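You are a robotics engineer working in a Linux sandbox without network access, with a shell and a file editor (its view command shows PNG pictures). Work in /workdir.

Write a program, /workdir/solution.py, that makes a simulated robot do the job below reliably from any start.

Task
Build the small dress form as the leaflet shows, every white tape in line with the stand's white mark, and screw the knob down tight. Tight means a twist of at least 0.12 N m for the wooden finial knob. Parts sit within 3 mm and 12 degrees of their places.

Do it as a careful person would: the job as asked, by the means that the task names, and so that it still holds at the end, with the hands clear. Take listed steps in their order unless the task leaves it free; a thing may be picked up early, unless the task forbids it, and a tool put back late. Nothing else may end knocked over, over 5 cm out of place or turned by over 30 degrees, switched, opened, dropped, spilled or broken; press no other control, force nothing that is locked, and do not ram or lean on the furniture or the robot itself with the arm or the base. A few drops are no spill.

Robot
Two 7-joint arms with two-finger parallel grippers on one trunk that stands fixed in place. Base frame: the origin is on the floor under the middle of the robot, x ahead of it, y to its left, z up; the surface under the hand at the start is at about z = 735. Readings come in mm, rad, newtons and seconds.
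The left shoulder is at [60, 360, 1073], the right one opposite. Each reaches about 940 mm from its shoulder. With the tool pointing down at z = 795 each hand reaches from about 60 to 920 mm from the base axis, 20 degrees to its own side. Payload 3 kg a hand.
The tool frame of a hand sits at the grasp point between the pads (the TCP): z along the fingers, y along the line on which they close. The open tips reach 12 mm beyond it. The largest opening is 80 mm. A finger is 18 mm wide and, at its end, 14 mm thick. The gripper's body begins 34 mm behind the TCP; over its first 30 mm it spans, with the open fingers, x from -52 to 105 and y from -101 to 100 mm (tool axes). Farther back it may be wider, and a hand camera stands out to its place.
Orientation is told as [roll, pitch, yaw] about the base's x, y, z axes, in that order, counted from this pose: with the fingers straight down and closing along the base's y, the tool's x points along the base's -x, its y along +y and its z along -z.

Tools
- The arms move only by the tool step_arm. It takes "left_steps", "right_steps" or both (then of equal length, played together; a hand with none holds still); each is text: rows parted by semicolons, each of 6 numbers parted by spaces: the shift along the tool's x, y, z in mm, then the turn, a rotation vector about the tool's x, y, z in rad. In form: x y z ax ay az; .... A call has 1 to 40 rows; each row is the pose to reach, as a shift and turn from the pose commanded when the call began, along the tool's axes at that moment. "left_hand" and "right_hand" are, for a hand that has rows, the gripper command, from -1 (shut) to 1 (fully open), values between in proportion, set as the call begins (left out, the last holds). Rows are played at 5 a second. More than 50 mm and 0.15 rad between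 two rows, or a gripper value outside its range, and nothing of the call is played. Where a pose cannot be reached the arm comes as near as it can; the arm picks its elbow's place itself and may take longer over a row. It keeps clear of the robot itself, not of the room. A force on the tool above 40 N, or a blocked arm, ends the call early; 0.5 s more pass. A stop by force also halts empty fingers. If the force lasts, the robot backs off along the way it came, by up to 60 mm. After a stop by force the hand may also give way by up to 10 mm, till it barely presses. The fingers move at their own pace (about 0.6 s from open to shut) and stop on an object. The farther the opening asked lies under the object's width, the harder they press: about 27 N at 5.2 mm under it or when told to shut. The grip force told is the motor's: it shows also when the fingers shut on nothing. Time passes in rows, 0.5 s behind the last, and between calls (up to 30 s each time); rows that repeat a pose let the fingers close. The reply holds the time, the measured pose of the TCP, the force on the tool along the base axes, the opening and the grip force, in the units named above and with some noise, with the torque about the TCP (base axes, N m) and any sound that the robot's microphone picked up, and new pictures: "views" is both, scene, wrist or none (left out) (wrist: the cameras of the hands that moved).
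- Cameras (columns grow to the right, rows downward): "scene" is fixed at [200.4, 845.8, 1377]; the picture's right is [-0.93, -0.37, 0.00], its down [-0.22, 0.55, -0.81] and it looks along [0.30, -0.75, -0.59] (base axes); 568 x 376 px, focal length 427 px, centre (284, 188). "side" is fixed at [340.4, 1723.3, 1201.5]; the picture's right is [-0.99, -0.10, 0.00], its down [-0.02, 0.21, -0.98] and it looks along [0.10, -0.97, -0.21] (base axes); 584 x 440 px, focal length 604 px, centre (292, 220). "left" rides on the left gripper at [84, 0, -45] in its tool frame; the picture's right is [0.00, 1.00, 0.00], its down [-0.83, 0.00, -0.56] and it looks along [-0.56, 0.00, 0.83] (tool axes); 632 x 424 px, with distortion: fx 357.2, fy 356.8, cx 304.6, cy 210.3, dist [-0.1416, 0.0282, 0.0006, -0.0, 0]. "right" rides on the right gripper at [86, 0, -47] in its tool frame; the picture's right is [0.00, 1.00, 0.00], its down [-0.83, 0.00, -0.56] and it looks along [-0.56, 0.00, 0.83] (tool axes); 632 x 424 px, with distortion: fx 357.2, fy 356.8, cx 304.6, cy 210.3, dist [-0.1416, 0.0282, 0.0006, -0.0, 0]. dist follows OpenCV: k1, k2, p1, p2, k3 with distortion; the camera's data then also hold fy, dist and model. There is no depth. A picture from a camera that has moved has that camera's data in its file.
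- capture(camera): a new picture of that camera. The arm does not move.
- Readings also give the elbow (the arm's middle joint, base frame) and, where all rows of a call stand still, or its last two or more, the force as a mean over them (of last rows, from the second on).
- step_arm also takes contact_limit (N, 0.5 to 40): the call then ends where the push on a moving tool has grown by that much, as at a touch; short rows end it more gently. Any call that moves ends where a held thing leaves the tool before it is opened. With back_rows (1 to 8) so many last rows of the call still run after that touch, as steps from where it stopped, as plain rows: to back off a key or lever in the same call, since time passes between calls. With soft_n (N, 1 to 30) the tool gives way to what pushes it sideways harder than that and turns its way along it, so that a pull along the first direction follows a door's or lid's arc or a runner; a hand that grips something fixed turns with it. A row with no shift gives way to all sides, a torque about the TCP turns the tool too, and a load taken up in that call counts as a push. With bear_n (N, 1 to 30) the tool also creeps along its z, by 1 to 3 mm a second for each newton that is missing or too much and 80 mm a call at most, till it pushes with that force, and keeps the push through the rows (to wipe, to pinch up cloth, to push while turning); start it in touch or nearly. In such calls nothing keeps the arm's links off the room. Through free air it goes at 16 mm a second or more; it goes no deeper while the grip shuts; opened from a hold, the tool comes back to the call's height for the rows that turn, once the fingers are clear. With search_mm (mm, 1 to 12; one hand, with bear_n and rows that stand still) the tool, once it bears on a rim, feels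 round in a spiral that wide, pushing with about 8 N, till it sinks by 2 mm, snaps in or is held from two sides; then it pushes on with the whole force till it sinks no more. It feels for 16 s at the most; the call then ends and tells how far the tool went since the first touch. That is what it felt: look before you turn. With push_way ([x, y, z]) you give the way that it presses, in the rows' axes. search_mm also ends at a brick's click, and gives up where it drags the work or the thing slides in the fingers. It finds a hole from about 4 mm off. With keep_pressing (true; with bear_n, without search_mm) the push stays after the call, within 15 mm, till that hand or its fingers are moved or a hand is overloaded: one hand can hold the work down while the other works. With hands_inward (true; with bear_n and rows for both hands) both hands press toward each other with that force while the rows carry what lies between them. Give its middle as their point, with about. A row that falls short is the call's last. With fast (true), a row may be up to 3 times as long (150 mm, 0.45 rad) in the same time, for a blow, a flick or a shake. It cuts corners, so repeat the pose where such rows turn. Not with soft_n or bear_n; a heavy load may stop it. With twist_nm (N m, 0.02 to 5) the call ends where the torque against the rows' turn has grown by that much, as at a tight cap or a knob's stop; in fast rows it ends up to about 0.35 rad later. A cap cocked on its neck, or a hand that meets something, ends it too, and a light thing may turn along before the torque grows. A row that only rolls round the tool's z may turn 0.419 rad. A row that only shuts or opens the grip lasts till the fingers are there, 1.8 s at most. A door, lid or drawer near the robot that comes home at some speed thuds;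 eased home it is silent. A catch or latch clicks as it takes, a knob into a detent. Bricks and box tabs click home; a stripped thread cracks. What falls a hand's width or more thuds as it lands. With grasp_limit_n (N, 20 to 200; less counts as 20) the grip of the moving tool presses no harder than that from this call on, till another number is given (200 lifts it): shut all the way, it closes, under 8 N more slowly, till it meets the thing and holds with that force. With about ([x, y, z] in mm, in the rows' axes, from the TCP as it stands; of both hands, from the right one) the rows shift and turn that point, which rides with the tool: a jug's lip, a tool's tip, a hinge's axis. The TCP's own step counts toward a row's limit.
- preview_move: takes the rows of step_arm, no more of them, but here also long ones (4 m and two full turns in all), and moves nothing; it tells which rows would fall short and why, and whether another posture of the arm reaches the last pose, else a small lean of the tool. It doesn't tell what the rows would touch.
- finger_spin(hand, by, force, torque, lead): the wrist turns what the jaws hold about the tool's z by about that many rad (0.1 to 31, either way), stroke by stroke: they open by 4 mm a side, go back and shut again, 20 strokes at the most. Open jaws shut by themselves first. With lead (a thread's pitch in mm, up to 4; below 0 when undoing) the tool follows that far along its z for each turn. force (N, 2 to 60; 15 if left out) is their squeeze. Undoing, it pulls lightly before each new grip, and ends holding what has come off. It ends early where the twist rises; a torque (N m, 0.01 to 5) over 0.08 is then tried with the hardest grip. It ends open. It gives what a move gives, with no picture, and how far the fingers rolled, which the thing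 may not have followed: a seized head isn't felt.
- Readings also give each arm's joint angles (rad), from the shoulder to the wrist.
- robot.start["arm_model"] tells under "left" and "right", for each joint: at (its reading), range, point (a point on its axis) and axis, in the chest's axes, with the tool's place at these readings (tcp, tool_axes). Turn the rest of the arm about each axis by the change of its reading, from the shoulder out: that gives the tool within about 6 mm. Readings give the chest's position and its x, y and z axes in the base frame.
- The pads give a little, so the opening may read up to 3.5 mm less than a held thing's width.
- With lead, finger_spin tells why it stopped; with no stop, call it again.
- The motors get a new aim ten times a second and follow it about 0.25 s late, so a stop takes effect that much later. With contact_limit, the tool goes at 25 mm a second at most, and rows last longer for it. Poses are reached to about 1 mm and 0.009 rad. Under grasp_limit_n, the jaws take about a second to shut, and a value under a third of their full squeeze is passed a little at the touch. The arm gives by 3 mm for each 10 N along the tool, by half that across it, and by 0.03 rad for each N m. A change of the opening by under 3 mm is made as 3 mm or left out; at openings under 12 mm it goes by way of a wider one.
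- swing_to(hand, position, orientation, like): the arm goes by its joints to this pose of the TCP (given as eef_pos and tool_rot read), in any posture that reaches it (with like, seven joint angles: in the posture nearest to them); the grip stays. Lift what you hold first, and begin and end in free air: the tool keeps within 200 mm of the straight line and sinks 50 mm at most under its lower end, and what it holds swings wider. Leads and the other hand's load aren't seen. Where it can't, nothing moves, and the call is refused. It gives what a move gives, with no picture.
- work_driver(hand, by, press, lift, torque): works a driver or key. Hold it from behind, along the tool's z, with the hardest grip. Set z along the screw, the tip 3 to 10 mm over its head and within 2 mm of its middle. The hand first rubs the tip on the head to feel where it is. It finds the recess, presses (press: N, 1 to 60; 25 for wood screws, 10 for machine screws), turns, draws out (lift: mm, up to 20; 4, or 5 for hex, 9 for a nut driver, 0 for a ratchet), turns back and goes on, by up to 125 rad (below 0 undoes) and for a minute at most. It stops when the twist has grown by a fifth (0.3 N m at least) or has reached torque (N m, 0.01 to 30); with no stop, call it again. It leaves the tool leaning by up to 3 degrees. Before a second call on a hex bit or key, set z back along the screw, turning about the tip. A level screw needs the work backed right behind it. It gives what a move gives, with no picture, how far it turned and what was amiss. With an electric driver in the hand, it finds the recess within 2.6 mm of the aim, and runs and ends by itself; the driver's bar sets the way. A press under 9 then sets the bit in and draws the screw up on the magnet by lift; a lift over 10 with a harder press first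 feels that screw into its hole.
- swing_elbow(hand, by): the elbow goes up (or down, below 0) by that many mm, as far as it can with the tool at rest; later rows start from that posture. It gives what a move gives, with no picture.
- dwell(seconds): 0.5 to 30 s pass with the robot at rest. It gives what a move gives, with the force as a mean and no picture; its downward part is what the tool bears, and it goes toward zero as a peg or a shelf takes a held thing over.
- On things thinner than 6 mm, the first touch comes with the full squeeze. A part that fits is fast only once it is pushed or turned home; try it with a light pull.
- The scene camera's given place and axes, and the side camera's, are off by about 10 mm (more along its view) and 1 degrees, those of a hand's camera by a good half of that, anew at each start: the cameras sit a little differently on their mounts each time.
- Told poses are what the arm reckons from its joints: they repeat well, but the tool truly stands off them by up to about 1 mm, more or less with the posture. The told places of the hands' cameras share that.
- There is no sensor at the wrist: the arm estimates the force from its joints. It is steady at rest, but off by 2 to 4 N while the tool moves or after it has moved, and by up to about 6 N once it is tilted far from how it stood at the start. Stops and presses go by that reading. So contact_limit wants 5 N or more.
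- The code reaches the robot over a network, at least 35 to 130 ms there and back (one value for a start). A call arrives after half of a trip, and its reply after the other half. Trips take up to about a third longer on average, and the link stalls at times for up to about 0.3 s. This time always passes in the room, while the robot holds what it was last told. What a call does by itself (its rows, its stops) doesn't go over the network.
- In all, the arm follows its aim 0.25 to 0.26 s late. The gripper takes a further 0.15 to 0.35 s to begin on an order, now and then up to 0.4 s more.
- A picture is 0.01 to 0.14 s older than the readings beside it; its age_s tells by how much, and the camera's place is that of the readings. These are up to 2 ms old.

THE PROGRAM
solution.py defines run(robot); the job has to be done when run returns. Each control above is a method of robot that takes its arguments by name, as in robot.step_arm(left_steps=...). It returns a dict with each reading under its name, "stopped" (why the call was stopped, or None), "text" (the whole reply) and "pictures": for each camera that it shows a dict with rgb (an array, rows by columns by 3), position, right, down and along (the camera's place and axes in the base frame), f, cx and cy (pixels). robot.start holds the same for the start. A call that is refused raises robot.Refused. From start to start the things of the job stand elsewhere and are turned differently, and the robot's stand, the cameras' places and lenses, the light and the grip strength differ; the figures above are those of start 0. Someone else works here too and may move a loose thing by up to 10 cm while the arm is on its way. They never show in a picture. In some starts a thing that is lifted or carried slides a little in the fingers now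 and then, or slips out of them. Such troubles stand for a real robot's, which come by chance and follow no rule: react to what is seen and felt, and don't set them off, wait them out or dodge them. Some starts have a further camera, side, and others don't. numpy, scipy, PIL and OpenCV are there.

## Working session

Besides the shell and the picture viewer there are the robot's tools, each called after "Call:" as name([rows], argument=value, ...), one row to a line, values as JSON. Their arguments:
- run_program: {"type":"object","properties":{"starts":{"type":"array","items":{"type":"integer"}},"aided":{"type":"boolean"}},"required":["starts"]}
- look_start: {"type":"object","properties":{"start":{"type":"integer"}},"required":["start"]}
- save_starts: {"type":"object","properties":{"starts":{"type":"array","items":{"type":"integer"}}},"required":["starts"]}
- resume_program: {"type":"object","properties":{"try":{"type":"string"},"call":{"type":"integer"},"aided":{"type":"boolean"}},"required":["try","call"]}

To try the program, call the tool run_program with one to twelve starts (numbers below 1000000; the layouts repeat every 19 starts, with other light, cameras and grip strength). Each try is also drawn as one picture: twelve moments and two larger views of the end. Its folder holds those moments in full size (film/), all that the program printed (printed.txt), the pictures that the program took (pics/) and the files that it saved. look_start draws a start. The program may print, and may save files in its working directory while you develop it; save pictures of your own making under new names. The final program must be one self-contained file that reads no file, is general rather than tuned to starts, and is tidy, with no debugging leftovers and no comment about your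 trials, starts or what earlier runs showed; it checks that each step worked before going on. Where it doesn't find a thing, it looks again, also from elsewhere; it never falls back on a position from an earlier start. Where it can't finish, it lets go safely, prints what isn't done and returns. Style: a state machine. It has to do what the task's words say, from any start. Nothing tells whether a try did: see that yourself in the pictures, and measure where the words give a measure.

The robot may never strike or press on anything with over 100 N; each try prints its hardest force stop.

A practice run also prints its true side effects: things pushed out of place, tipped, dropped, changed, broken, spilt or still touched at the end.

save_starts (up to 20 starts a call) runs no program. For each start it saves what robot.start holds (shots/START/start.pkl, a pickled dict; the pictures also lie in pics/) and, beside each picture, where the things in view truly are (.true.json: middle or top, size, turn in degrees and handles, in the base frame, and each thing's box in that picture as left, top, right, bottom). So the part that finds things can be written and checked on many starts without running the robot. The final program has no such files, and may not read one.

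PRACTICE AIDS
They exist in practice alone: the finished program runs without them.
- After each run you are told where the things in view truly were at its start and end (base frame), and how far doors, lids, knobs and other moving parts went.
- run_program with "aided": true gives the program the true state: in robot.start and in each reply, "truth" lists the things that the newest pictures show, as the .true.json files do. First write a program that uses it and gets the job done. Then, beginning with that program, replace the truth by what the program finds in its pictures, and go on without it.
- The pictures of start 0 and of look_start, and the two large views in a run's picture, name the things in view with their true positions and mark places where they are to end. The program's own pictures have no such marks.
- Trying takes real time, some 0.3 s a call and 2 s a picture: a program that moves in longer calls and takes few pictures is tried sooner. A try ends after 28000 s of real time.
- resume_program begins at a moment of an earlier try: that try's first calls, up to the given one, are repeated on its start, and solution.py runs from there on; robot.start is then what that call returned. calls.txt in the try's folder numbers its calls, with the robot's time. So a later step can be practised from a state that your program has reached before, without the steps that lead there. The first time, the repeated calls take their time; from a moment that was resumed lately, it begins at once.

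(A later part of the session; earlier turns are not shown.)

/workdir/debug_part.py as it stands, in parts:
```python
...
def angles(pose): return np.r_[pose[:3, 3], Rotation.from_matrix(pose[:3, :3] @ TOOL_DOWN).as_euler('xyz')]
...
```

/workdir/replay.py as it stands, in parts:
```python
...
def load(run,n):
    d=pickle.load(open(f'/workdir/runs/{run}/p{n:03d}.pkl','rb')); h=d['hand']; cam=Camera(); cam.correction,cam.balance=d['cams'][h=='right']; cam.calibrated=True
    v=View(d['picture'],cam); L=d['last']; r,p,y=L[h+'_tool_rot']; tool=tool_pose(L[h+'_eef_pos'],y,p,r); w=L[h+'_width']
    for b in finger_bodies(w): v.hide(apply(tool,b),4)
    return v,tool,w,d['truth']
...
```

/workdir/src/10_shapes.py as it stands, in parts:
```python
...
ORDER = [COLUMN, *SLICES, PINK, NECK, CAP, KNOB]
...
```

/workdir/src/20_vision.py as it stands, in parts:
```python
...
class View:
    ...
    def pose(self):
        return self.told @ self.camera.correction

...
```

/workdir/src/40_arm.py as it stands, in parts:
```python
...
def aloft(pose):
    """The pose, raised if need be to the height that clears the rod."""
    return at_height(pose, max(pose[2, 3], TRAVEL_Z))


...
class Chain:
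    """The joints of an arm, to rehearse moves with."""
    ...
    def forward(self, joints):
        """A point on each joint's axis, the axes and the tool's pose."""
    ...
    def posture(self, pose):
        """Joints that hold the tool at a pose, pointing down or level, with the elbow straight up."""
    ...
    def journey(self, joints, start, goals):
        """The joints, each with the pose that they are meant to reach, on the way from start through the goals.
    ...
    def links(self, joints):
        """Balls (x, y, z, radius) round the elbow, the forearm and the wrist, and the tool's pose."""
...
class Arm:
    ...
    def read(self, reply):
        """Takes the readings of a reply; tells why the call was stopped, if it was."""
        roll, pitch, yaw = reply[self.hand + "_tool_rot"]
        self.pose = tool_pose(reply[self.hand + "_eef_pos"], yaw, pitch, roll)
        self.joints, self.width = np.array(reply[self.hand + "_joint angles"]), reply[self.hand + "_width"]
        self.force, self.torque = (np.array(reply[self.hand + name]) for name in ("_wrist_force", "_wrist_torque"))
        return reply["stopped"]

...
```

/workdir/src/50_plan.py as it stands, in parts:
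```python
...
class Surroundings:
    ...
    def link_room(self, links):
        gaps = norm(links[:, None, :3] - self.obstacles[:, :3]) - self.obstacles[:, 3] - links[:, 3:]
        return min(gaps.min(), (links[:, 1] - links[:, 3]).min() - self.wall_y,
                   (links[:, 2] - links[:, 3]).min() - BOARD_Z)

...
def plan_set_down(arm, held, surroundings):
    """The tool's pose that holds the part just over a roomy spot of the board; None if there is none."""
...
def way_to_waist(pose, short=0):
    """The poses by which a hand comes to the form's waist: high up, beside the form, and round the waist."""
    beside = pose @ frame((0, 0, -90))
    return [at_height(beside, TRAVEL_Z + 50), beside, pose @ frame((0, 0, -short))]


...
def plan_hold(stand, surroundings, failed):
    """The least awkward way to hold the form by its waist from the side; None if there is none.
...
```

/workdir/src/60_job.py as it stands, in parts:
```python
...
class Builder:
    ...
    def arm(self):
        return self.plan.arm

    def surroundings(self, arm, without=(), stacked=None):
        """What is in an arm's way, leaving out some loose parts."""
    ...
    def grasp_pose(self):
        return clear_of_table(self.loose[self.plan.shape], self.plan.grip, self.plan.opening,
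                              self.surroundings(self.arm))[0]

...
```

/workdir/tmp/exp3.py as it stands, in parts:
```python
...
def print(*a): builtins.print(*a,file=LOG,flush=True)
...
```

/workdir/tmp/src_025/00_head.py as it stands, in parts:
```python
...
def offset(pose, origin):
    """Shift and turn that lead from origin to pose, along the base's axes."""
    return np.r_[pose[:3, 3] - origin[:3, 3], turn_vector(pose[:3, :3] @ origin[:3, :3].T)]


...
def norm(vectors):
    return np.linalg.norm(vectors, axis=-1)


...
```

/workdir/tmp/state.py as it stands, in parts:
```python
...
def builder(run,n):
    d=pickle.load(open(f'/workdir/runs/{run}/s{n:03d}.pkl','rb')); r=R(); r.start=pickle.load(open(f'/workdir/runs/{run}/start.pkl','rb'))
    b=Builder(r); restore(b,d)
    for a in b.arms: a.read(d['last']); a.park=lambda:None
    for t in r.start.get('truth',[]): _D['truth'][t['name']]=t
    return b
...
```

Call:
run_program(starts=[28,29,33,20,22,24,25,31], aided=true)

```text
start 28: the program ran to its end; ended at 904 s after 482 calls; force stops 0; side effects: none; picture: runs/030_start28/film.png
truly, at the start (base frame, mm): iron dress form stand middle [470.0, 40.0, 869.0], turned -90.0 degrees; turned column middle [304.0, -15.0, 761.0], turned -158.0 degrees; purple felt slice middle [475.0, -188.0, 751.0], turned 64.0 degrees; blue felt slice middle [472.0, 401.0, 751.0], turned -74.0 degrees; teal felt slice middle [337.0, -323.0, 751.0], turned -33.0 degrees; green felt slice middle [543.0, 172.0, 751.0], turned -125.0 degrees; yellow felt slice middle [283.0, -224.0, 751.0], turned -134.0 degrees; orange felt slice middle [306.0, 258.0, 751.0], turned 84.0 degrees; red felt slice middle [303.0, 406.0, 751.0], turned -21.0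 degrees; pink felt slice middle [595.0, -173.0, 752.0], turned -33.0 degrees; cream felt neck middle [299.0, 56.0, 749.0], turned -134.0 degrees; brass neck cap middle [388.0, 204.0, 746.0], turned 77.0 degrees; wooden finial knob middle [283.0, 109.0, 756.0], turned 127.0 degrees; dress form leaflet middle [723.0, 137.0, 868.0], turned -90.0 degrees; dress form project board middle [425.0, 40.0, 738.0], turned -90.0 degrees
truly, at the end (base frame, mm): iron dress form stand middle [470.0, 40.0, 869.0], turned -90.0 degrees; turned column middle [470.0, 40.0, 779.0], turned -95.0 degrees; purple felt slice middle [471.0, 40.0, 809.0], turned -90.0 degrees; blue felt slice middle [472.0, 41.0, 829.0], turned -91.0 degrees; teal felt slice middle [471.0, 41.0, 849.0], turned -91.0 degrees; green felt slice middle [469.0, 40.0, 869.0], turned -89.0 degrees; yellow felt slice middle [466.0, 40.0, 889.0], turned -93.0 degrees; orange felt slice middle [465.0, 40.0, 909.0], turned -92.0 degrees; red felt slice middle [465.0, 41.0, 929.0], turned -92.0 degrees; pink felt slice middle [469.0, 40.0, 950.0], turned -92.0 degrees; cream felt neck middle [470.0, 40.0, 969.0], turned -117.0 degrees; brass neck cap middle [470.0, 40.0, 982.0], turned 133.0 degrees; wooden finial knob middle [470.0, 40.0, 1003.0], turned -156.0 degrees
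teal slice: it was set aside to be taken anew
green slice: it was set aside to be taken anew
red slice: it was set aside to be taken anew
pink slice: it was set aside to be taken anew
column: on the stand
purple slice: on the stand
blue slice: on the stand
teal slice: on the stand
green slice: on the stand
yellow slice: on the stand
orange slice: on the stand
red slice: it isn't where it was
red slice: on the stand
pink slice: on the stand
neck: on the stand
neck cap: on the stand
knob: on the stand
knob: tight
The dress form is built.

start 29: the program ran to its end; ended at 856 s after 443 calls; force stops 0; side effects: none; picture: runs/030_start29/film.png
truly, at the start (base frame, mm): iron dress form stand middle [578.0, -181.0, 869.0], turned 167.0 degrees; turned column middle [415.0, -301.0, 761.0], turned 51.0 degrees; purple felt slice middle [536.0, -653.0, 751.0], turned 175.0 degrees; blue felt slice middle [411.0, -200.0, 751.0], turned -76.0 degrees; teal felt slice middle [488.0, -374.0, 751.0], turned -9.0 degrees; green felt slice middle [727.0, -172.0, 751.0], turned -113.0 degrees; yellow felt slice middle [424.0, -736.0, 751.0], turned 157.0 degrees; orange felt slice middle [622.0, 92.0, 751.0], turned 171.0 degrees; red felt slice middle [485.0, 111.0, 751.0], turned 119.0 degrees; pink felt slice middle [739.0, -547.0, 752.0], turned -148.0 degrees; cream felt neck middle [606.0, -750.0, 749.0], turned -126.0 degrees; brass neck cap middle [447.0, -90.0, 746.0], turned -49.0 degrees; wooden finial knob middle [486.0, -32.0, 756.0], turned -78.0 degrees; dress form project board middle [573.0, -315.0, 738.0], turned -90.0 degrees
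truly, at the end (base frame, mm): iron dress form stand middle [578.0, -181.0, 869.0], turned 165.0 degrees; turned column middle [578.0, -181.0, 779.0], turned -163.0 degrees; purple felt slice middle [577.0, -182.0, 809.0], turned 166.0 degrees; blue felt slice middle [577.0, -182.0, 829.0], turned 166.0 degrees; teal felt slice middle [577.0, -182.0, 849.0], turned 163.0 degrees; green felt slice middle [578.0, -180.0, 869.0], turned 166.0 degrees; yellow felt slice middle [579.0, -178.0, 889.0], turned 164.0 degrees; orange felt slice middle [579.0, -176.0, 909.0], turned 166.0 degrees; red felt slice middle [579.0, -176.0, 929.0], turned 165.0 degrees; pink felt slice middle [578.0, -179.0, 950.0], turned 166.0 degrees; cream felt neck middle [577.0, -181.0, 969.0], turned -169.0 degrees; brass neck cap middle [577.0, -181.0, 982.0], turned -80.0 degrees; wooden finial knob middle [578.0, -181.0, 1003.0], turned -87.0 degrees
green slice: it found no way there; nothing moved
green slice: it was set aside to be taken anew
column: on the stand
purple slice: on the stand
blue slice: on the stand
teal slice: on the stand
green slice: on the stand
yellow slice: on the stand
orange slice: on the stand
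red slice: on the stand
pink slice: on the stand
neck: on the stand
neck cap: on the stand
knob: on the stand
knob: tight
The dress form is built.

start 33: the program ran to its end; ended at 1044 s after 536 calls; force stops 0; side effects: none; picture: runs/030_start33/film.png
truly, at the start (base frame, mm): iron dress form stand middle [572.0, -145.0, 869.0], turned 93.0 degrees; turned column middle [360.0, 32.0, 761.0], turned -106.0 degrees; purple felt slice middle [426.0, -264.0, 751.0], turned 170.0 degrees; blue felt slice middle [629.0, 394.0, 751.0], turned 33.0 degrees; teal felt slice middle [419.0, -160.0, 751.0], turned 159.0 degrees; green felt slice middle [667.0, 45.0, 751.0], turned -166.0 degrees; yellow felt slice middle [634.0, -395.0, 751.0], turned 127.0 degrees; orange felt slice middle [499.0, -23.0, 751.0], turned -115.0 degrees; red felt slice middle [545.0, 256.0, 751.0], turned 130.0 degrees; pink felt slice middle [712.0, -168.0, 751.0], turned 127.0 degrees; cream felt neck middle [546.0, 85.0, 749.0], turned 18.0 degrees; brass neck cap middle [440.0, 213.0, 746.0], turned 6.0 degrees; wooden finial knob middle [391.0, 209.0, 756.0], turned 140.0 degrees; dress form leaflet middle [844.0, 113.0, 868.0], turned -88.0 degrees; dress form project board middle [525.0, -10.0, 738.0], turned -90.0 degrees
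truly, at the end (base frame, mm): iron dress form stand middle [572.0, -145.0, 869.0], turned 91.0 degrees; turned column middle [571.0, -145.0, 779.0], turned 144.0 degrees; purple felt slice middle [570.0, -145.0, 809.0], turned 91.0 degrees; blue felt slice middle [570.0, -145.0, 829.0], turned 92.0 degrees; teal felt slice middle [571.0, -145.0, 849.0], turned 91.0 degrees; green felt slice middle [572.0, -145.0, 869.0], turned 92.0 degrees; yellow felt slice middle [575.0, -145.0, 889.0], turned 90.0 degrees; orange felt slice middle [577.0, -145.0, 909.0], turned 91.0 degrees; red felt slice middle [577.0, -145.0, 929.0], turned 91.0 degrees; pink felt slice middle [573.0, -145.0, 950.0], turned 91.0 degrees; cream felt neck middle [572.0, -145.0, 969.0], turned 59.0 degrees; brass neck cap middle [572.0, -145.0, 982.0], turned -67.0 degrees; wooden finial knob middle [572.0, -145.0, 1003.0], turned -111.0 degrees
green slice: it was set aside to be taken anew
pink slice: it was set aside to be taken anew
column: on the stand
purple slice: on the stand
blue slice: the left arm didn't get where it should: stopped (left hand): the held thing left the tool; the commanded pose is now the measured one
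blue slice: it doesn't show in its place
blue slice: on the stand
teal slice: it isn't where it was
teal slice: on the stand
green slice: on the stand
yellow slice: on the stand
orange slice: on the stand
red slice: on the stand
pink slice: on the stand
neck: the left arm didn't get where it should: stopped (left hand): the held thing left the tool; the commanded pose is now the measured one
neck: on the stand
neck cap: on the stand
knob: on the stand
knob: tight
The dress form is built.

start 20: the program ran to its end; ended at 957 s after 493 calls; force stops 0; side effects: none; picture: runs/030_start20/film.png
truly, at the start (base frame, mm): iron dress form stand middle [329.0, 39.0, 869.0], turned 179.0 degrees; turned column middle [369.0, 211.0, 761.0], turned -43.0 degrees; purple felt slice middle [454.0, 12.0, 751.0], turned 105.0 degrees; blue felt slice middle [455.0, 312.0, 751.0], turned 173.0 degrees; teal felt slice middle [471.0, -183.0, 751.0], turned 156.0 degrees; green felt slice middle [591.0, 48.0, 751.0], turned 84.0 degrees; yellow felt slice middle [395.0, -405.0, 750.0], turned 141.0 degrees; orange felt slice middle [566.0, 414.0, 751.0], turned 78.0 degrees; red felt slice middle [326.0, 461.0, 751.0], turned -136.0 degrees; pink felt slice middle [574.0, -53.0, 752.0], turned 40.0 degrees; cream felt neck middle [343.0, -326.0, 749.0], turned 173.0 degrees; brass neck cap middle [321.0, 357.0, 746.0], turned 18.0 degrees; wooden finial knob middle [269.0, -295.0, 756.0], turned 30.0 degrees; dress form leaflet middle [794.0, 174.0, 868.0], turned -103.0 degrees; dress form project board middle [425.0, 40.0, 738.0], turned -90.0 degrees
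truly, at the end (base frame, mm): iron dress form stand middle [331.0, 39.0, 869.0], turned 177.0 degrees; turned column middle [331.0, 39.0, 779.0], turned 150.0 degrees; purple felt slice middle [330.0, 37.0, 809.0], turned 177.0 degrees; blue felt slice middle [330.0, 37.0, 829.0], turned 177.0 degrees; teal felt slice middle [330.0, 37.0, 849.0], turned 177.0 degrees; green felt slice middle [331.0, 39.0, 869.0], turned 177.0 degrees; yellow felt slice middle [331.0, 43.0, 889.0], turned 177.0 degrees; orange felt slice middle [331.0, 44.0, 909.0], turned 176.0 degrees; red felt slice middle [331.0, 44.0, 929.0], turned 176.0 degrees; pink felt slice middle [331.0, 40.0, 950.0], turned 174.0 degrees; cream felt neck middle [331.0, 39.0, 968.0], turned -124.0 degrees; brass neck cap middle [331.0, 39.0, 982.0], turned -171.0 degrees; wooden finial knob middle [331.0, 39.0, 1003.0], turned 58.0 degrees
purple slice: it was set aside to be taken anew
green slice: it was set aside to be taken anew
column: on the stand
purple slice: on the stand
blue slice: on the stand
teal slice: on the stand
green slice: on the stand
yellow slice: on the stand
orange slice: on the stand
red slice: on the stand
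pink slice: the right arm didn't get where it should: stopped (right hand): the held thing left the tool; the commanded pose is now the measured one
pink slice: it was set aside to be taken anew
pink slice: on the stand
neck: on the stand
neck cap: the right arm didn't get where it should: out of reach
neck cap: on the stand
knob: on the stand
knob: tight
The dress form is built.

start 22: the program ran to its end; ended at 821 s after 423 calls; force stops 0; side effects: none; picture: runs/030_start22/film.png
truly, at the start (base frame, mm): iron dress form stand middle [472.0, 73.0, 869.0], turned -166.0 degrees; turned column middle [403.0, 433.0, 761.0], turned -24.0 degrees; purple felt slice middle [273.0, -267.0, 751.0], turned 6.0 degrees; blue felt slice middle [523.0, 433.0, 751.0], turned 57.0 degrees; teal felt slice middle [391.0, -213.0, 751.0], turned 4.0 degrees; green felt slice middle [563.0, 281.0, 751.0], turned 27.0 degrees; yellow felt slice middle [381.0, -133.0, 751.0], turned 2.0 degrees; orange felt slice middle [302.0, 168.0, 751.0], turned -57.0 degrees; red felt slice middle [304.0, 359.0, 751.0], turned 157.0 degrees; pink felt slice middle [554.0, -122.0, 752.0], turned 22.0 degrees; cream felt neck middle [447.0, -433.0, 749.0], turned -68.0 degrees; brass neck cap middle [292.0, 54.0, 746.0], turned -155.0 degrees; wooden finial knob middle [348.0, 59.0, 756.0], turned -143.0 degrees; dress form leaflet middle [748.0, 162.0, 868.0], turned -93.0 degrees; dress form project board middle [423.0, 0.0, 738.0], turned -90.0 degrees
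truly, at the end (base frame, mm): iron dress form stand middle [471.0, 73.0, 869.0], turned -167.0 degrees; turned column middle [472.0, 73.0, 779.0], turned 133.0 degrees; purple felt slice middle [472.0, 72.0, 809.0], turned -166.0 degrees; blue felt slice middle [472.0, 72.0, 829.0], turned -165.0 degrees; teal felt slice middle [471.0, 73.0, 849.0], turned -167.0 degrees; green felt slice middle [471.0, 73.0, 869.0], turned -167.0 degrees; yellow felt slice middle [471.0, 77.0, 889.0], turned -166.0 degrees; orange felt slice middle [470.0, 78.0, 909.0], turned -166.0 degrees; red felt slice middle [470.0, 78.0, 929.0], turned -166.0 degrees; pink felt slice middle [471.0, 75.0, 950.0], turned -167.0 degrees; cream felt neck middle [471.0, 73.0, 969.0], turned -46.0 degrees; brass neck cap middle [471.0, 73.0, 982.0], turned -81.0 degrees; wooden finial knob middle [471.0, 73.0, 1003.0], turned 144.0 degrees
column: on the stand
purple slice: on the stand
blue slice: on the stand
teal slice: on the stand
green slice: the left arm didn't get where it should: stopped (left hand): the held thing left the tool; the commanded pose is now the measured one
green slice: on the stand
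yellow slice: on the stand
orange slice: on the stand
red slice: on the stand
pink slice: on the stand
neck: on the stand
neck cap: on the stand
knob: on the stand
knob: tight
The dress form is built.

start 24: the program ran to its end; ended at 914 s after 470 calls; force stops 0; side effects: none; picture: runs/030_start24/film.png
truly, at the start (base frame, mm): iron dress form stand middle [471.0, 108.0, 869.0], turned 75.0 degrees; turned column middle [298.0, 151.0, 761.0], turned 15.0 degrees; purple felt slice middle [405.0, -205.0, 751.0], turned 114.0 degrees; blue felt slice middle [548.0, 428.0, 751.0], turned 142.0 degrees; teal felt slice middle [273.0, -259.0, 751.0], turned 68.0 degrees; green felt slice middle [547.0, 318.0, 751.0], turned 123.0 degrees; yellow felt slice middle [448.0, -93.0, 751.0], turned 67.0 degrees; orange felt slice middle [390.0, 284.0, 751.0], turned 6.0 degrees; red felt slice middle [268.0, 267.0, 751.0], turned -75.0 degrees; pink felt slice middle [639.0, -372.0, 746.0], turned 110.0 degrees; cream felt neck middle [274.0, 88.0, 749.0], turned 83.0 degrees; brass neck cap middle [276.0, 387.0, 746.0], turned -76.0 degrees; wooden finial knob middle [261.0, -66.0, 756.0], turned -70.0 degrees; dress form leaflet middle [756.0, 168.0, 868.0], turned -89.0 degrees; dress form project board middle [425.0, 22.0, 738.0], turned -90.0 degrees
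truly, at the end (base frame, mm): iron dress form stand middle [471.0, 107.0, 869.0], turned 72.0 degrees; turned column middle [470.0, 107.0, 779.0], turned 70.0 degrees; purple felt slice middle [469.0, 107.0, 809.0], turned 69.0 degrees; blue felt slice middle [469.0, 107.0, 829.0], turned 70.0 degrees; teal felt slice middle [470.0, 107.0, 849.0], turned 71.0 degrees; green felt slice middle [471.0, 106.0, 869.0], turned 72.0 degrees; yellow felt slice middle [474.0, 105.0, 889.0], turned 74.0 degrees; orange felt slice middle [475.0, 105.0, 909.0], turned 73.0 degrees; red felt slice middle [475.0, 105.0, 929.0], turned 73.0 degrees; pink felt slice middle [472.0, 106.0, 950.0], turned 73.0 degrees; cream felt neck middle [471.0, 107.0, 968.0], turned 38.0 degrees; brass neck cap middle [471.0, 107.0, 982.0], turned 114.0 degrees; wooden finial knob middle [471.0, 107.0, 1003.0], turned 20.0 degrees
green slice: it was set aside to be taken anew
red slice: it was set aside to be taken anew
column: on the stand
purple slice: on the stand
blue slice: on the stand
teal slice: on the stand
green slice: on the stand
yellow slice: on the stand
orange slice: on the stand
red slice: on the stand
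pink slice: on the stand
neck: on the stand
neck cap: on the stand
knob: it isn't where it was
knob: on the stand
knob: the right arm didn't get where it should: out of reach
knob: on the stand
knob: tight
The dress form is built.

start 25: the program ran to its end; ended at 187 s after 96 calls; force stops 0; side effects: none; picture: runs/030_start25/film.png
truly, at the start (base frame, mm): iron dress form stand middle [573.0, -58.0, 869.0], turned -90.0 degrees; turned column middle [471.0, -125.0, 761.0], turned 36.0 degrees; purple felt slice middle [476.0, -413.0, 751.0], turned 171.0 degrees; blue felt slice middle [524.0, 364.0, 751.0], turned 15.0 degrees; teal felt slice middle [413.0, -45.0, 751.0], turned 172.0 degrees; green felt slice middle [633.0, 99.0, 751.0], turned 137.0 degrees; yellow felt slice middle [448.0, -506.0, 750.0], turned -131.0 degrees; orange felt slice middle [460.0, 108.0, 751.0], turned 36.0 degrees; red felt slice middle [402.0, 290.0, 751.0], turned -39.0 degrees; pink felt slice middle [622.0, -423.0, 752.0], turned -58.0 degrees; cream felt neck middle [362.0, -160.0, 749.0], turned 156.0 degrees; brass neck cap middle [574.0, -160.0, 746.0], turned 55.0 degrees; wooden finial knob middle [377.0, -372.0, 756.0], turned 8.0 degrees; dress form leaflet middle [868.0, 93.0, 868.0], turned -83.0 degrees; dress form project board middle [528.0, -58.0, 738.0], turned -90.0 degrees
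truly, at the end (base frame, mm): iron dress form stand middle [573.0, -58.0, 869.0], turned -90.0 degrees; turned column middle [471.0, -125.0, 761.0], turned 36.0 degrees; purple felt slice middle [476.0, -413.0, 751.0], turned 171.0 degrees; blue felt slice middle [524.0, 364.0, 751.0], turned 15.0 degrees; teal felt slice middle [413.0, -45.0, 751.0], turned 172.0 degrees; green felt slice middle [633.0, 99.0, 751.0], turned 137.0 degrees; yellow felt slice middle [448.0, -506.0, 750.0], turned -132.0 degrees; orange felt slice middle [460.0, 108.0, 751.0], turned 36.0 degrees; red felt slice middle [402.0, 290.0, 751.0], turned -39.0 degrees; pink felt slice middle [622.0, -423.0, 752.0], turned -58.0 degrees; cream felt neck middle [362.0, -160.0, 749.0], turned 156.0 degrees; brass neck cap middle [561.0, -256.0, 746.0], turned 34.0 degrees; wooden finial knob middle [377.0, -372.0, 756.0], turned 8.0 degrees
neck cap: it was set aside to be taken anew
knob: the left arm didn't get where it should: out of reach
knob: the left arm didn't get where it should: out of reach
knob: the left arm didn't get where it should: out of reach
knob: the left arm didn't get where it should: out of reach
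knob: the left arm didn't get where it should: out of reach
knob: the left arm didn't get where it should: out of reach
knob: the left arm didn't get where it should: out of reach
Couldn't take the hands away: the left arm didn't get where it should: out of reach.
Not done, as the left arm didn't get where it should: out of reach. Not in place: column, purple slice, blue slice, teal slice, green slice, yellow slice, orange slice, red slice, pink slice, neck, neck cap, knob

start 31: the program ran to its end; ended at 788 s after 406 calls; force stops 0; side effects: none; picture: runs/030_start31/film.png
truly, at the start (base frame, mm): iron dress form stand middle [484.0, 86.0, 869.0], turned -178.0 degrees; turned column middle [468.0, -38.0, 761.0], turned 72.0 degrees; purple felt slice middle [511.0, -124.0, 751.0], turned -65.0 degrees; blue felt slice middle [458.0, 470.0, 751.0], turned 93.0 degrees; teal felt slice middle [373.0, -141.0, 751.0], turned 57.0 degrees; green felt slice middle [624.0, 15.0, 751.0], turned -49.0 degrees; yellow felt slice middle [347.0, -243.0, 751.0], turned -147.0 degrees; orange felt slice middle [421.0, 360.0, 751.0], turned -11.0 degrees; red felt slice middle [327.0, 112.0, 751.0], turned -9.0 degrees; pink felt slice middle [612.0, -242.0, 752.0], turned -83.0 degrees; cream felt neck middle [487.0, -303.0, 749.0], turned 166.0 degrees; brass neck cap middle [340.0, 212.0, 746.0], turned 167.0 degrees; wooden finial knob middle [458.0, 204.0, 756.0], turned -24.0 degrees; dress form project board middle [477.0, 52.0, 738.0], turned -90.0 degrees
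truly, at the end (base frame, mm): iron dress form stand middle [484.0, 87.0, 869.0], turned 179.0 degrees; turned column middle [484.0, 88.0, 779.0], turned 61.0 degrees; purple felt slice middle [484.0, 86.0, 809.0], turned 179.0 degrees; blue felt slice middle [483.0, 86.0, 829.0], turned 179.0 degrees; teal felt slice middle [483.0, 87.0, 849.0], turned 179.0 degrees; green felt slice middle [484.0, 87.0, 869.0], turned -180.0 degrees; yellow felt slice middle [484.0, 91.0, 889.0], turned 180.0 degrees; orange felt slice middle [483.0, 92.0, 909.0], turned -180.0 degrees; red felt slice middle [483.0, 92.0, 929.0], turned -180.0 degrees; pink felt slice middle [484.0, 89.0, 950.0], turned 180.0 degrees; cream felt neck middle [484.0, 88.0, 968.0], turned -64.0 degrees; brass neck cap middle [484.0, 87.0, 982.0], turned -162.0 degrees; wooden finial knob middle [484.0, 87.0, 1003.0], turned 91.0 degrees
column: on the stand
purple slice: on the stand
blue slice: on the stand
teal slice: on the stand
green slice: on the stand
yellow slice: on the stand
orange slice: on the stand
red slice: on the stand
pink slice: on the stand
neck: on the stand
neck cap: on the stand
knob: on the stand
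knob: tight
The dress form is built.
```

```bash
cd /workdir && cat tmp/calls.py; sed -n '/plan .*neck cap/,$p' runs/030_start25/log.txt | cut -c1-220 | head -40
```

```text
import re,sys
t=open(f'/workdir/runs/{sys.argv[1]}/texts.txt').read(); a,b=int(sys.argv[2]),int(sys.argv[3]); h=sys.argv[4]
for blk in re.split(r'\n(?=\d+ (?:step_arm|swing_to|capture|dwell) )',t):
    n=int(blk.split()[0])
    if a<=n<=b and 'capture' not in blk[:20]:
        g=lambda k:(re.search(k+r': (.*)',blk) or [0,''])[1]
        print(n,blk.split()[1][:5],h[0] if (h+'_steps' in blk[:60] or f"'hand': '{h}'" in blk[:60]) else '-',g('time'),g(h+'_eef_pos'),g(h+'_tool_rot'),'w',g(h+'_width'),'g',g(h+'_gripper_force'),g('heard'),g('stopped')[:40])
 50   89  221 plan right neck cap False 44.00 [574.7 -160.8 754.7 0.0 -16.0 109.4]
 50   89  221 APPROACH
 51  121  235 swing 0.08 [0.2 -0.4 0.0 -0.0 -0.0 0.1]
 53  124  238 seen neck cap [575.0 -161.5 748.4] yaw -14 tilt 2 s0.87 ERR [1.0 -1.5 2.4]  T0 merit 0.87 k053_neckcap.jpg
 55  128  241 GRASP
 56  128  242 between 0.88 [-0.5 0.2 1.0 0.1 0.3 -1.1] k056_neckcap.jpg
 57  131  244 width 31.20 [2.2 -1.2 0.9]
 58  133  246 SET_ASIDE
 59  135  248 swing 0.01 [0.7 0.8 0.4 0.1 0.0 0.2]
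 61  141  256    ! step_arm stopped in row 12 (right hand): the force on the tool changed by as much as was asked; the commanded pose now lies on the row's line, as far along as the tool got []
 64  144  259 seen neck cap [562.0 -257.6 748.0] yaw -34 tilt 3 s0.90 ERR [1.0 -1.6 2.0]  T0 merit 0.90 k064_neckcap.jpg
 66  148  262 swing 0.03 [-0.4 0.1 0.1 0.0 0.0 0.0]
 66  148  262 PLAN_NEXT
 66  148  265 plan left knob False 38.80 [378.4 -372.8 759.9 0.0 -16.0 -80.0]
 66  148  265 APPROACH
 67  155  267 swing 0.00 [0.3 0.4 0.1 0.1 0.0 -0.1]
 69  158  269 seen knob [378.1 -371.4 756.5] yaw -85 tilt 0 s0.96 ERR [1.1 0.6 0.5]  T0 merit 0.96 k069_knob.jpg
 70  161  271    ! step_arm None ['left hand out of reach, approached as far as the arm can: row 12 (row 12: the arm is stretched; short by 2.0 mm and 0.087 rad)']
 70  161  271 RECOVER
 71  163  272    ! step_arm None ['left hand out of reach, approached as far as the arm can: row 5 (row 5: the arm is stretched; short by 43.0 mm and 0.0 rad)']
 73  166  274 LOOK_ROUND
 74  167  274    ! step_arm None ['left hand out of reach, approached as far as the arm can: row 1 (row 1: the arm is stretched; short by 32.0 mm and 0.0 rad)']
 74  167  274 RECOVER
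 75  167  275    ! step_arm None ['left hand out of reach, approached as far as the arm can: row 1 (row 1: the arm is stretched; short by 27.0 mm and 0.0 rad)']
 77  170  276 LOOK_ROUND
 78  170  276    ! step_arm None ['left hand out of reach, approached as far as the arm can: row 1 (row 1: the arm is stretched; short by 24.0 mm and 0.0 rad)']
 78  170  276 RECOVER
 79  171  277    ! step_arm None ['left hand out of reach, approached as far as the arm can: row 1 (row 1: the arm is stretched; short by 18.0 mm and 0.0 rad)']
 81  174  278 LOOK_ROUND
 82  174  278    ! step_arm None ['left hand out of reach, approached as far as the arm can: row 1 (row 1: the arm is stretched; short by 31.0 mm and 0.0 rad)']
 82  174  278 RECOVER
 83  175  279    ! step_arm None ['left hand out of reach, approached as far as the arm can: row 1 (row 1: the arm is stretched; short by 30.0 mm and 0.0 rad)']
 85  177  280 LOOK_ROUND
 86  178  280    ! step_arm None ['left hand out of reach, approached as far as the arm can: row 1 (row 1: the arm is stretched; short by 22.0 mm and 0.0 rad)']
 86  178  280 RECOVER
 87  179  281    ! step_arm None ['left hand out of reach, approached as far as the arm can: row 1 (row 1: the arm is stretched; short by 19.0 mm and 0.0 rad)']
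 89  181  282 LOOK_ROUND
 90  182  282    ! step_arm None ['left hand out of reach, approached as far as the arm can: row 1 (row 1: the arm is stretched; short by 12.0 mm and 0.0 rad)']
 90  182  282 RECOVER
 91  183  282    ! step_arm None ['left hand out of reach, approached as far as the arm can: row 1 (row 1: the arm is stretched; short by 32.0 mm and 0.0 rad)']
```

```bash
cd /workdir && for r in 20 24 29; do echo == $r; grep -n -B7 "RECOVER" runs/030_start$r/log.txt | grep -v "^--" | cut -c1-330 | tail -8; done; echo == 33; sed -n '/plan .*blue/,/plan .*teal/p' runs/030_start33/log.txt | grep -v "^ *[0-9]* *[0-9]* *[0-9]*    [a-z]* \(slice\|cap\|\[\)" | grep -v swing | cut -c1-200 | head -50
```

```text
== 20
313-313  597  590 APPROACH
314-314  601  592 swing 0.06 [0.5 0.7 -0.8 -0.1 -0.1 -0.2]
315-316  603  593 seen neck cap [322.9 358.0 748.0] yaw 14 tilt 3 s0.96 ERR [1.9 1.0 2.0]  T0 merit 0.96 k316_neckcap.jpg
316-318  607  595 GRASP
317-319  607  596 between 0.91 [-0.6 0.4 1.1 -0.1 0.6 -0.6] k319_neckcap.jpg
318-320  610  598 width 31.50 [-1.5 3.7 0.4]
319-321  612  599    ! step_arm None ['right hand out of reach, approached as far as the arm can: row 8 (row 8: the arm is stretched; short by 19.0 mm and 0.0 rad)']
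320:321  612  599 RECOVER
== 24
322-323  603  604 INSPECT
323-325  606  606 swing 0.00 [-0.3 0.8 0.3 -0.1 0.0 -0.0]
324-325  606  606 seat knob [0.2 -0.4 1.7 -0.2 -0.3 -3.1] merit 0.98 k325_knob.jpg
325-325  606  606 STEADY_FORM
326-325  606  606 hold right [1.0 -0.3 -0.0] [-0.0 -1.0 -0.0]
327-326  609  607 swing 0.08 [0.1 0.3 0.0 -0.1 -0.2 -0.2]
328-328  611  608    ! step_arm None ['right hand out of reach, approached as far as the arm can: row 1 (row 1: the arm would meet the other arm; short by 28.0 mm and 0.0 rad)']
329:328  611  608 RECOVER
== 29
45- 50  119  221 APPROACH
46- 51  126  225 swing 0.00 [-0.0 -0.2 0.2 -0.0 -0.1 0.2]
47- 53  128  227 seen green slice [727.2 -171.8 751.0] yaw -114 tilt 0 s0.92 ERR [0.2 0.2 0.0] -0.5 T0 merit 0.92 k053_greenslice.jpg
48- 55  132  229 GRASP
49- 56  132  230 between 0.87 [0.1 -0.2 0.1 0.1 0.1 -0.4] k056_greenslice.jpg
50- 57  135  233 width 49.30 [1.1 -1.1 -0.7]
51- 58  138  235 SET_ASIDE
52: 58  138  236 RECOVER
== 33
119  256  319 plan left blue slice True 66.20 [624.9 391.0 754.5 -0.0 0.0 -147.2]
119  256  319 APPROACH
122  260  321 seen blue slice [629.5 393.5 751.1] yaw 33 tilt 0 s0.90 ERR [0.5 -0.5 0.1] 0.5 T0 merit 0.90 k122_blueslice.jpg
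124  264  323 GRASP
125  264  324 between 0.93 [0.1 0.5 -0.2 -0.2 0.6 0.3] k125_blueslice.jpg
126  267  326 width 41.50 [0.4 4.3 0.1]
127  270  328 ALIGN
128  272  329 RECOVER
131  278  332 LOOK_ROUND
151  310  353 TAKE_STOCK
151  310  353 stand stand [571.8 -144.6 749.9] yaw 92 tilt 0 s0.85 ERR [-0.2 0.4] -0.6 T0
151  310  354 seat blue slice [0.3 0.2 -3.7 -0.1 0.0 0.0] merit 0.08 k151_blueslice.jpg
151  310  361   teal slice [418.1 -159.9 751.0] yaw 159 tilt 0 s0.97 ERR [-0.9 0.1 -0.0] -0.5 T0
151  310  361   pink slice [496.6 -394.9 752.0] yaw -92 tilt 0 s0.99 ERR [-1.4 0.1 -0.0] -0.4 T0
151  310  361   knob [391.6 209.8 756.5] yaw 6 tilt 0 s1.00 ERR [0.6 0.8 0.5]  T0
151  310  361   blue slice [638.0 -31.2 751.0] yaw 79 tilt 0 s0.99 ERR [-0.0 -0.2 -0.0] -1.0 T0
151  310  361   neck [546.6 86.0 749.0] yaw -7 tilt 0 s0.90 ERR [0.6 1.0 0.0]  T0
151  310  361   red slice [545.2 257.1 751.0] yaw 130 tilt 0 s0.95 ERR [0.2 1.1 -0.0] -0.1 T0
151  310  361   neck cap [440.3 214.1 746.6] yaw -3 tilt 0 s0.92 ERR [0.3 1.1 0.6]  T0
151  310  361   green slice [456.8 370.8 751.0] yaw 99 tilt 0 s0.92 ERR [0.8 0.8 -0.0] -0.4 T0
151  310  361   yellow slice [632.9 -394.7 751.0] yaw 127 tilt 0 s0.93 ERR [-1.1 0.3 -0.0] 0.1 T0
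151  310  361   orange slice [498.0 -23.1 751.0] yaw -116 tilt 0 s0.93 ERR [-1.0 -0.1 0.0] -0.6 T0
152  318  364 PLAN_NEXT
152  318  367 plan left blue slice True 66.20 [636.8 -37.1 754.5 0.0 14.0 -101.0]
152  318  367 APPROACH
155  327  371 seen blue slice [639.4 -30.6 751.1] yaw 80 tilt 0 s0.93 ERR [1.4 0.4 0.1] -0.5 T0 merit 0.93 k155_blueslice.jpg
157  331  374 GRASP
158  331  374 between 0.91 [0.4 0.3 -0.4 -0.3 0.2 -0.9] k158_blueslice.jpg
159  334  376 width 41.10 [-0.3 2.9 0.6]
160  337  379 ALIGN
163  340  382 held blue slice [572.1 -144.0 1022.2] yaw 92 tilt 1 s0.91 ERR [1.1 1.0 0.2] 0.1 T1 slid [-0.4 1.2 3.2 0.1 0.7 0.7] 40.50 k163_blueslice.jpg
163  340  382 stand stand [573.1 -143.7 750.0] yaw 92 tilt 0 s0.87 ERR [1.1 1.3] -0.8 T0 mark 0.76 k163_stand.jpg
163  340  382 miss [-0.5 0.3 -15.2 -0.6 -0.3 0.1]
163  340  382 THREAD
165  343  385 thread False [0.2 0.2 -0.0 0.3 0.1 -0.1] [-0.8 2.6 -0.6]
166  343  386 still blue slice [571.8 -143.7 987.2] yaw 92 tilt 1 s0.92 ERR [0.8 0.3 1.2] -0.2 T1 [-0.1 -0.2 -0.2 0.5 0.4 0.4] depth 19.82 k166_blueslice.jpg
167  346  388    ! step_arm None ['heard: thud']
168  347  389 INSPECT
170  350  391 seat blue slice [0.0 0.6 4.1 -0.0 -0.0 0.5] merit 0.76 k170_blueslice.jpg
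170  350  391 RECOVER
172  353  393 LOOK_ROUND
191  382  412 TAKE_STOCK
191  382  416 stand stand [571.9 -144.7 749.9] yaw 92 tilt 0 s0.71 ERR [-0.1 0.3] -0.8 T0
191  382  416 seat blue slice [0.3 -0.1 -0.8 0.4 0.1 1.3] merit 0.73 k191_blueslice.jpg
191  382  416 PLAN_NEXT
191  382  417 plan left teal slice True 60.80 [423.6 -162.1 754.5 0.0 0.0 -21.5]
```

```bash
cd /workdir/tmp && export OMP_NUM_THREADS=1 OPENBLAS_NUM_THREADS=1; cat > t_j.py <<'EOF'
import state,re
from state import *
state.note=lambda *a:None
run,n,a,z=sys.argv[1],*map(int,sys.argv[2:5])
b=builder(run,n); arm=b.arm; pose=b.grasp_pose(); np.set_printoptions(precision=2,suppress=True,linewidth=150)
print(arm.chain.limits.T)
J=list(arm.chain.journey(arm.joints,arm.pose,[pose]))
for j,p in J:
    if p is not None and p[2,3]<1100: print('plan',p[:3,3].round(),j)
for j,p in list(arm.chain.journey(J[-1][0],pose,[arm.rest]))[:8]: print('up',p[:3,3].round(),j,offset(arm.chain.forward(j)[2],p))
t=open(f'/workdir/runs/{run}/texts.txt').read()
for blk in re.split(r'\n(?=\d+ (?:step_arm|swing_to|capture|dwell) )',t):
    k=int(blk.split()[0]); g=lambda k:(re.search(k+r': (.*)',blk) or [0,''])[1]
    if a<=k<=z and 'capture' not in blk[:20]: print(k,g(arm.hand+'_eef_pos'),g(arm.hand+'_tool_rot'),g(arm.hand+'_joint angles'))
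EOF
python t_j.py 030_start25 66 67 74 | awk 'NR<4 || NR%2==0 || /^[0-9]/'; python t_j.py 030_start20 313 314 324 | awk 'NR>2 && (NR%2==0 || /^[0-9]/)'; grep -h "plan .*knob" ../runs/023_start6/log.txt ../runs/029_start18/log.txt; grep -h "plan .*cap" ../runs/023_start1/log.txt
```

```text
[[-2.86 -1.73 -2.86  0.1  -2.86 -0.58 -3.65]
 [ 2.86  1.73  2.86  3.04  2.86  3.12  2.08]]
plan [ 378. -373. 1090.] [ 1.15  0.7   0.    1.08  0.08  1.1  -0.27]
plan [ 378. -373. 1049.] [ 1.15  0.71  0.    1.17  0.08  1.   -0.28]
plan [ 378. -373.  966.] [ 1.15  0.77  0.01  1.27  0.09  0.83 -0.3 ]
plan [ 378. -373.  884.] [ 1.15  0.88  0.01  1.3   0.09  0.7  -0.31]
plan [ 378. -373.  801.] [ 1.14  1.03  0.02  1.25  0.1   0.59 -0.32]
up [ 378. -373.  801.] [ 1.14  1.03  0.02  1.25  0.1   0.59 -0.32] [-0.    0.01  0.    0.    0.    0.  ]
up [ 378. -373.  884.] [ 1.15  0.88  0.01  1.3   0.09  0.7  -0.31] [-0.    0.01 -0.    0.    0.    0.  ]
up [ 378. -373.  966.] [ 1.15  0.77  0.    1.27  0.09  0.83 -0.3 ] [-0.    0.01 -0.    0.    0.    0.  ]
up [ 378. -373. 1049.] [ 1.15  0.71  0.    1.17  0.08  1.   -0.28] [-0.    0.01 -0.    0.    0.    0.  ]
67 [378.7, -372.4, 1090.1] [0.0, -0.277, -1.397] [1.148, 0.698, -0.003, 1.075, 0.079, 1.1, -0.276]
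68 [378.0, -374.1, 820.4] [0.0, -0.277, -1.397] [1.148, 0.998, 0.009, 1.255, 0.101, 0.62, -0.318]
70 [378.0, -370.4, 795.2] [0.005, -0.279, -2.835] [1.002, 1.44, 0.36, 0.459, -0.086, 1.306, -1.749]
71 [377.0, -368.1, 963.6] [0.007, -0.279, -2.833] [0.988, 1.145, 0.316, 0.569, -0.01, 1.477, -1.703]
72 [376.9, -368.0, 963.4] [0.007, -0.279, -2.833] [0.988, 1.145, 0.316, 0.569, -0.01, 1.478, -1.703]
73 [376.9, -368.0, 963.3] [0.007, -0.279, -2.833] [0.988, 1.145, 0.316, 0.569, -0.01, 1.478, -1.703]
74 [376.7, -367.2, 972.9] [0.005, -0.278, -2.833] [1.004, 1.173, 0.302, 0.489, -0.002, 1.531, -1.702]
plan [ 320.  357. 1048.] [ 1.22  0.79 -0.    0.95 -0.    1.4  -3.13]
plan [320. 357. 964.] [ 1.22  0.81 -0.    1.12 -0.    1.21 -3.13]
plan [320. 357. 880.] [ 1.22  0.91 -0.    1.18 -0.    1.06 -3.13]
plan [320. 357. 796.] [ 1.22  1.05 -0.    1.15 -0.    0.95 -3.13]
up [320. 357. 796.] [ 1.22  1.05 -0.    1.15 -0.    0.95 -3.13] [-0.01 -0.01  0.    0.    0.    0.  ]
up [320. 357. 880.] [ 1.22  0.91 -0.    1.18 -0.    1.06 -3.13] [-0.   -0.01 -0.    0.    0.    0.  ]
up [320. 357. 964.] [ 1.22  0.82 -0.    1.12 -0.    1.21 -3.13] [-0.   -0.01 -0.    0.    0.    0.  ]
up [ 320.  357. 1048.] [ 1.22  0.79 -0.    0.95 -0.    1.41 -3.13] [-0.01 -0.04 -0.01  0.    0.    0.  ]
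314 [320.7, 357.9, 1089.2] [0.002, -0.002, -1.931] [1.194, 0.838, 0.063, 0.759, -0.049, 1.548, -3.115]
315 [319.8, 357.3, 814.8] [-0.005, 0.002, -1.924] [1.176, 1.011, 0.07, 1.164, -0.066, 0.967, -3.11]
317 [323.0, 358.1, 788.9] [-0.004, -0.047, -1.841] [1.169, 1.112, 0.084, 1.035, -0.087, 1.045, -3.187]
318 [323.1, 359.0, 755.5] [-0.013, -0.054, -1.852] [1.19, 1.196, 0.051, 0.967, -0.045, 1.035, -3.197]
320 [322.9, 358.9, 755.3] [-0.011, -0.054, -1.852] [1.19, 1.196, 0.051, 0.969, -0.047, 1.035, -3.197]
321 [321.5, 357.8, 1072.1] [-0.007, -0.054, -1.852] [1.199, 0.997, 0.072, 0.51, -0.056, 1.693, -3.197]
322 [320.9, 356.0, 1079.7] [-0.007, -0.054, -1.852] [1.199, 1.002, 0.072, 0.478, -0.056, 1.717, -3.197]
323 [320.9, 355.9, 1079.6] [-0.007, -0.054, -1.852] [1.199, 1.004, 0.072, 0.475, -0.056, 1.719, -3.197]
324 [320.9, 355.9, 1079.6] [-0.007, -0.054, -1.852] [1.199, 1.004, 0.072, 0.475, -0.056, 1.719, -3.197]
 67  158  370 plan right knob False 38.80 [377.3 -372.9 759.9 0.0 14.0 -3.5]
307  670 2402 plan right knob True 38.80 [440.6 -260.0 760.0 -0.0 0.0 178.4]
266  469  546 plan right knob True 38.80 [367.6 -50.2 760.0 -0.0 -0.0 -44.0]
 82  181  363 plan left neck cap False 44.00 [320.6 358.1 754.5 0.0 28.0 -38.9]
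319  721 2361 plan left neck cap True 44.00 [514.8 41.9 756.5 0.0 20.3 73.7]
```

```bash
cd /workdir/tmp && export OMP_NUM_THREADS=1 OPENBLAS_NUM_THREADS=1; python calls.py 030_start24 325 332 right; grep -A3 "^59 \|^58 " ../runs/030_start29/texts.txt | cut -c1-260 | grep -v "^--" | head -12; cat > t_k.py <<'EOF'
import state,re
from state import *
state.note=lambda *a:None
np.set_printoptions(precision=2,suppress=True,linewidth=150)
b=builder('030_start24',325); around={arm: b.surroundings(arm, stacked=ORDER) for arm in b.arms}
h=plan_hold(b.stand,around,[]); arm=h.arm; goals=way_to_waist(b.stand.pose@h.grip,20); print(arm.hand)
for j,p in arm.chain.journey(arm.joints,arm.pose,goals):
    if p is not None and p[2,3]<1150:
        L,t=arm.chain.links(j); print(p[:3,3].round(),j,'room %.0f'%around[arm].link_room(L),'to left base %.0f'%(norm(L[:,:2]-[60,360])-L[:,3]).min(), 'wrist',arm.chain.forward(j)[0][5].round())
b=builder('030_start29',58); arm=b.arm; pose=plan_set_down(arm,b.held,b.surroundings(arm)); print(arm.hand,state.angles(arm.pose),arm.joints,state.angles(pose),arm.chain.posture(aloft(pose)))
EOF
python t_k.py; grep -h -A12 "^327 \|^328 " ../runs/030_start24/texts.txt | grep "right_joint\|reach"
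```

```text
325 swing - 605.6 [450.5, -429.4, 1280.4] [0.0, -0.002, 1.569] w 79.5 g 0.0  
326 swing r 609.1 [379.9, 131.9, 1140.0] [0.07, 1.557, 2.953] w 79.5 g 0.1  
327 step_ r 610.2 [380.2, 131.5, 1140.1] [-0.197, 1.548, 2.695] w 79.5 g 0.0  
328 step_ r 611.0 [380.0, 131.5, 1123.4] [-0.216, 1.55, 2.676] w 79.5 g 0.0  
329 step_ - 612.6 [380.0, 131.4, 1123.4] [-0.199, 1.548, 2.693] w 79.5 g 0.1  
330 step_ r 613.9 [380.0, 131.4, 1123.4] [-0.199, 1.548, 2.693] w 79.5 g 0.0  
331 swing r 617.1 [449.8, -430.0, 1279.8] [-0.002, 0.002, 1.571] w 79.5 g 0.1  
332 swing - 621.1 [449.9, -430.1, 1280.0] [-0.002, 0.002, 1.571] w 79.5 g 0.0  
58 step_arm {'left_steps': '9 rows, last  156.51847 -1.17660 -294.14762 0.00000 0.00000 0.00000'} 
 time: 137.8
left_eef_pos: [726.8, -171.8, 1090.1]
left_tool_rot: [-0.004, 0.489, 2.726]
59 step_arm {'left_steps': '8 rows, last  0.00000 0.00000 0.00000 0.00000 0.00000 0.00000', 'grasp_limit_n': 20, 'left_hand': -1.0} 
 time: 140.1
left_eef_pos: [726.8, -171.9, 1089.9]
left_tool_rot: [-0.004, 0.489, 2.726]
right
[ 380.  132. 1140.] [ 1.36  0.17  0.    2.07 -1.53  1.59 -0.9 ] room 70 to left base 135 wrist [ 163.  117. 1198.]
[ 380.  132. 1140.] [ 1.36  0.17  0.    2.07 -1.53  1.59 -0.9 ] room 70 to left base 135 wrist [ 163.  117. 1198.]
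[ 380.  132. 1095.] [ 1.36  0.24 -0.    2.08 -1.53  1.59 -0.82] room 72 to left base 135 wrist [ 164.  121. 1159.]
[ 380.  132. 1050.] [ 1.36  0.32 -0.    2.08 -1.53  1.59 -0.74] room 71 to left base 135 wrist [ 166.  126. 1119.]
[ 380.  132. 1005.] [ 1.36  0.41 -0.    2.07 -1.53  1.58 -0.66] room 70 to left base 135 wrist [ 167.  131. 1078.]
[380. 132. 960.] [ 1.36  0.5  -0.    2.05 -1.53  1.58 -0.59] room 70 to left base 135 wrist [ 168.  136. 1037.]
[380. 132. 915.] [ 1.36  0.61 -0.    2.01 -1.53  1.58 -0.53] room 72 to left base 135 wrist [170. 141. 995.]
[380. 132. 870.] [ 1.36  0.71 -0.    1.96 -1.53  1.57 -0.47] room 71 to left base 135 wrist [171. 145. 953.]
[414. 123. 870.] [ 1.32  0.72 -0.03  1.96 -1.57  1.53 -0.47] room 73 to left base 160 wrist [205. 136. 952.]
[448. 114. 869.] [ 1.28  0.72 -0.06  1.95 -1.62  1.48 -0.47] room 73 to left base 188 wrist [239. 127. 951.]
left [ 726.8  -171.8  1090.1    -0.      0.49    2.73] [ 0.67  0.83  0.04  0.94 -0.21  0.92 -2.77] [577.87 -15.04 762.12  -0.01   0.49  -0.53] [0.61 0.71 0.   0.92 0.05 1.99 0.09]
```

```bash
cd /workdir/tmp && export OMP_NUM_THREADS=1 OPENBLAS_NUM_THREADS=1; cat > t_k.py <<'EOF'
import state,re
from state import *
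state.note=lambda *a:None
np.set_printoptions(precision=2,suppress=True,linewidth=150)
b=builder('030_start29',58); arm=b.arm; pose=plan_set_down(arm,b.held,b.surroundings(arm))
for j,p in arm.chain.journey(arm.joints,arm.pose,[pose]):
    if p is None: print(arm.chain.forward(j)[2][:3,3].round())
import ast
# how far accepted swings sank, by the model
worst=[]
for run in sorted(glob.glob('/workdir/runs/0[23][590]_start*')):
    if not os.path.exists(run+'/texts.txt'): continue
    st=pickle.load(open(run+'/start.pkl','rb')); ch={h:Chain(st,h) for h in('left','right')}; last={h:np.array(st[h+'_joint angles']) for h in ch}
    for blk in re.split(r'\n(?=\d+ (?:step_arm|swing_to|capture|dwell) )',open(run+'/texts.txt').read()):
        if 'capture' in blk[:20]: continue
        now={h:np.array(ast.literal_eval(m[1])) for h in ch if (m:=re.search(h+r'_joint angles: (.*)',blk))}
        if 'swing_to' in blk[:20] and 'stopped' not in blk:
            h='left' if "'hand': 'left'" in blk[:60] else 'right'
            P=np.array([ch[h].forward(last[h]+s*(now[h]-last[h]))[2][:3,3] for s in np.linspace(0,1,11)])
            worst.append((min(P[0,2],P[-1,2])-P[:,2].min(),norm(P-np.linspace(P[0],P[-1],11)).max()))
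        last.update(now)
w=np.array(worst); print(len(w),np.sort(w[:,0])[-8:],np.sort(w[:,1])[-8:])
EOF
timeout 300 python t_k.py
```

```text
[ 719. -155. 1082.]
[ 709. -138. 1076.]
[ 698. -121. 1071.]
[ 684. -105. 1068.]
[ 669.  -89. 1067.]
[ 652.  -73. 1067.]
[ 635.  -58. 1070.]
[ 616.  -43. 1074.]
[ 597.  -29. 1081.]Traceback (most recent call last):
  File "/workdir/tmp/t_k.py", line 13, in <module>
    st=pickle.load(open(run+'/start.pkl','rb')); ch={h:Chain(st,h) for h in('left','right')}; last={h:np.array(st[h+'_joint angles']) for h in ch}
                   ~~~~^^^^^^^^^^^^^^^^^^^^^^^
FileNotFoundError: [Errno 2] No such file or directory: '/workdir/runs/020_start0/start.pkl'
```

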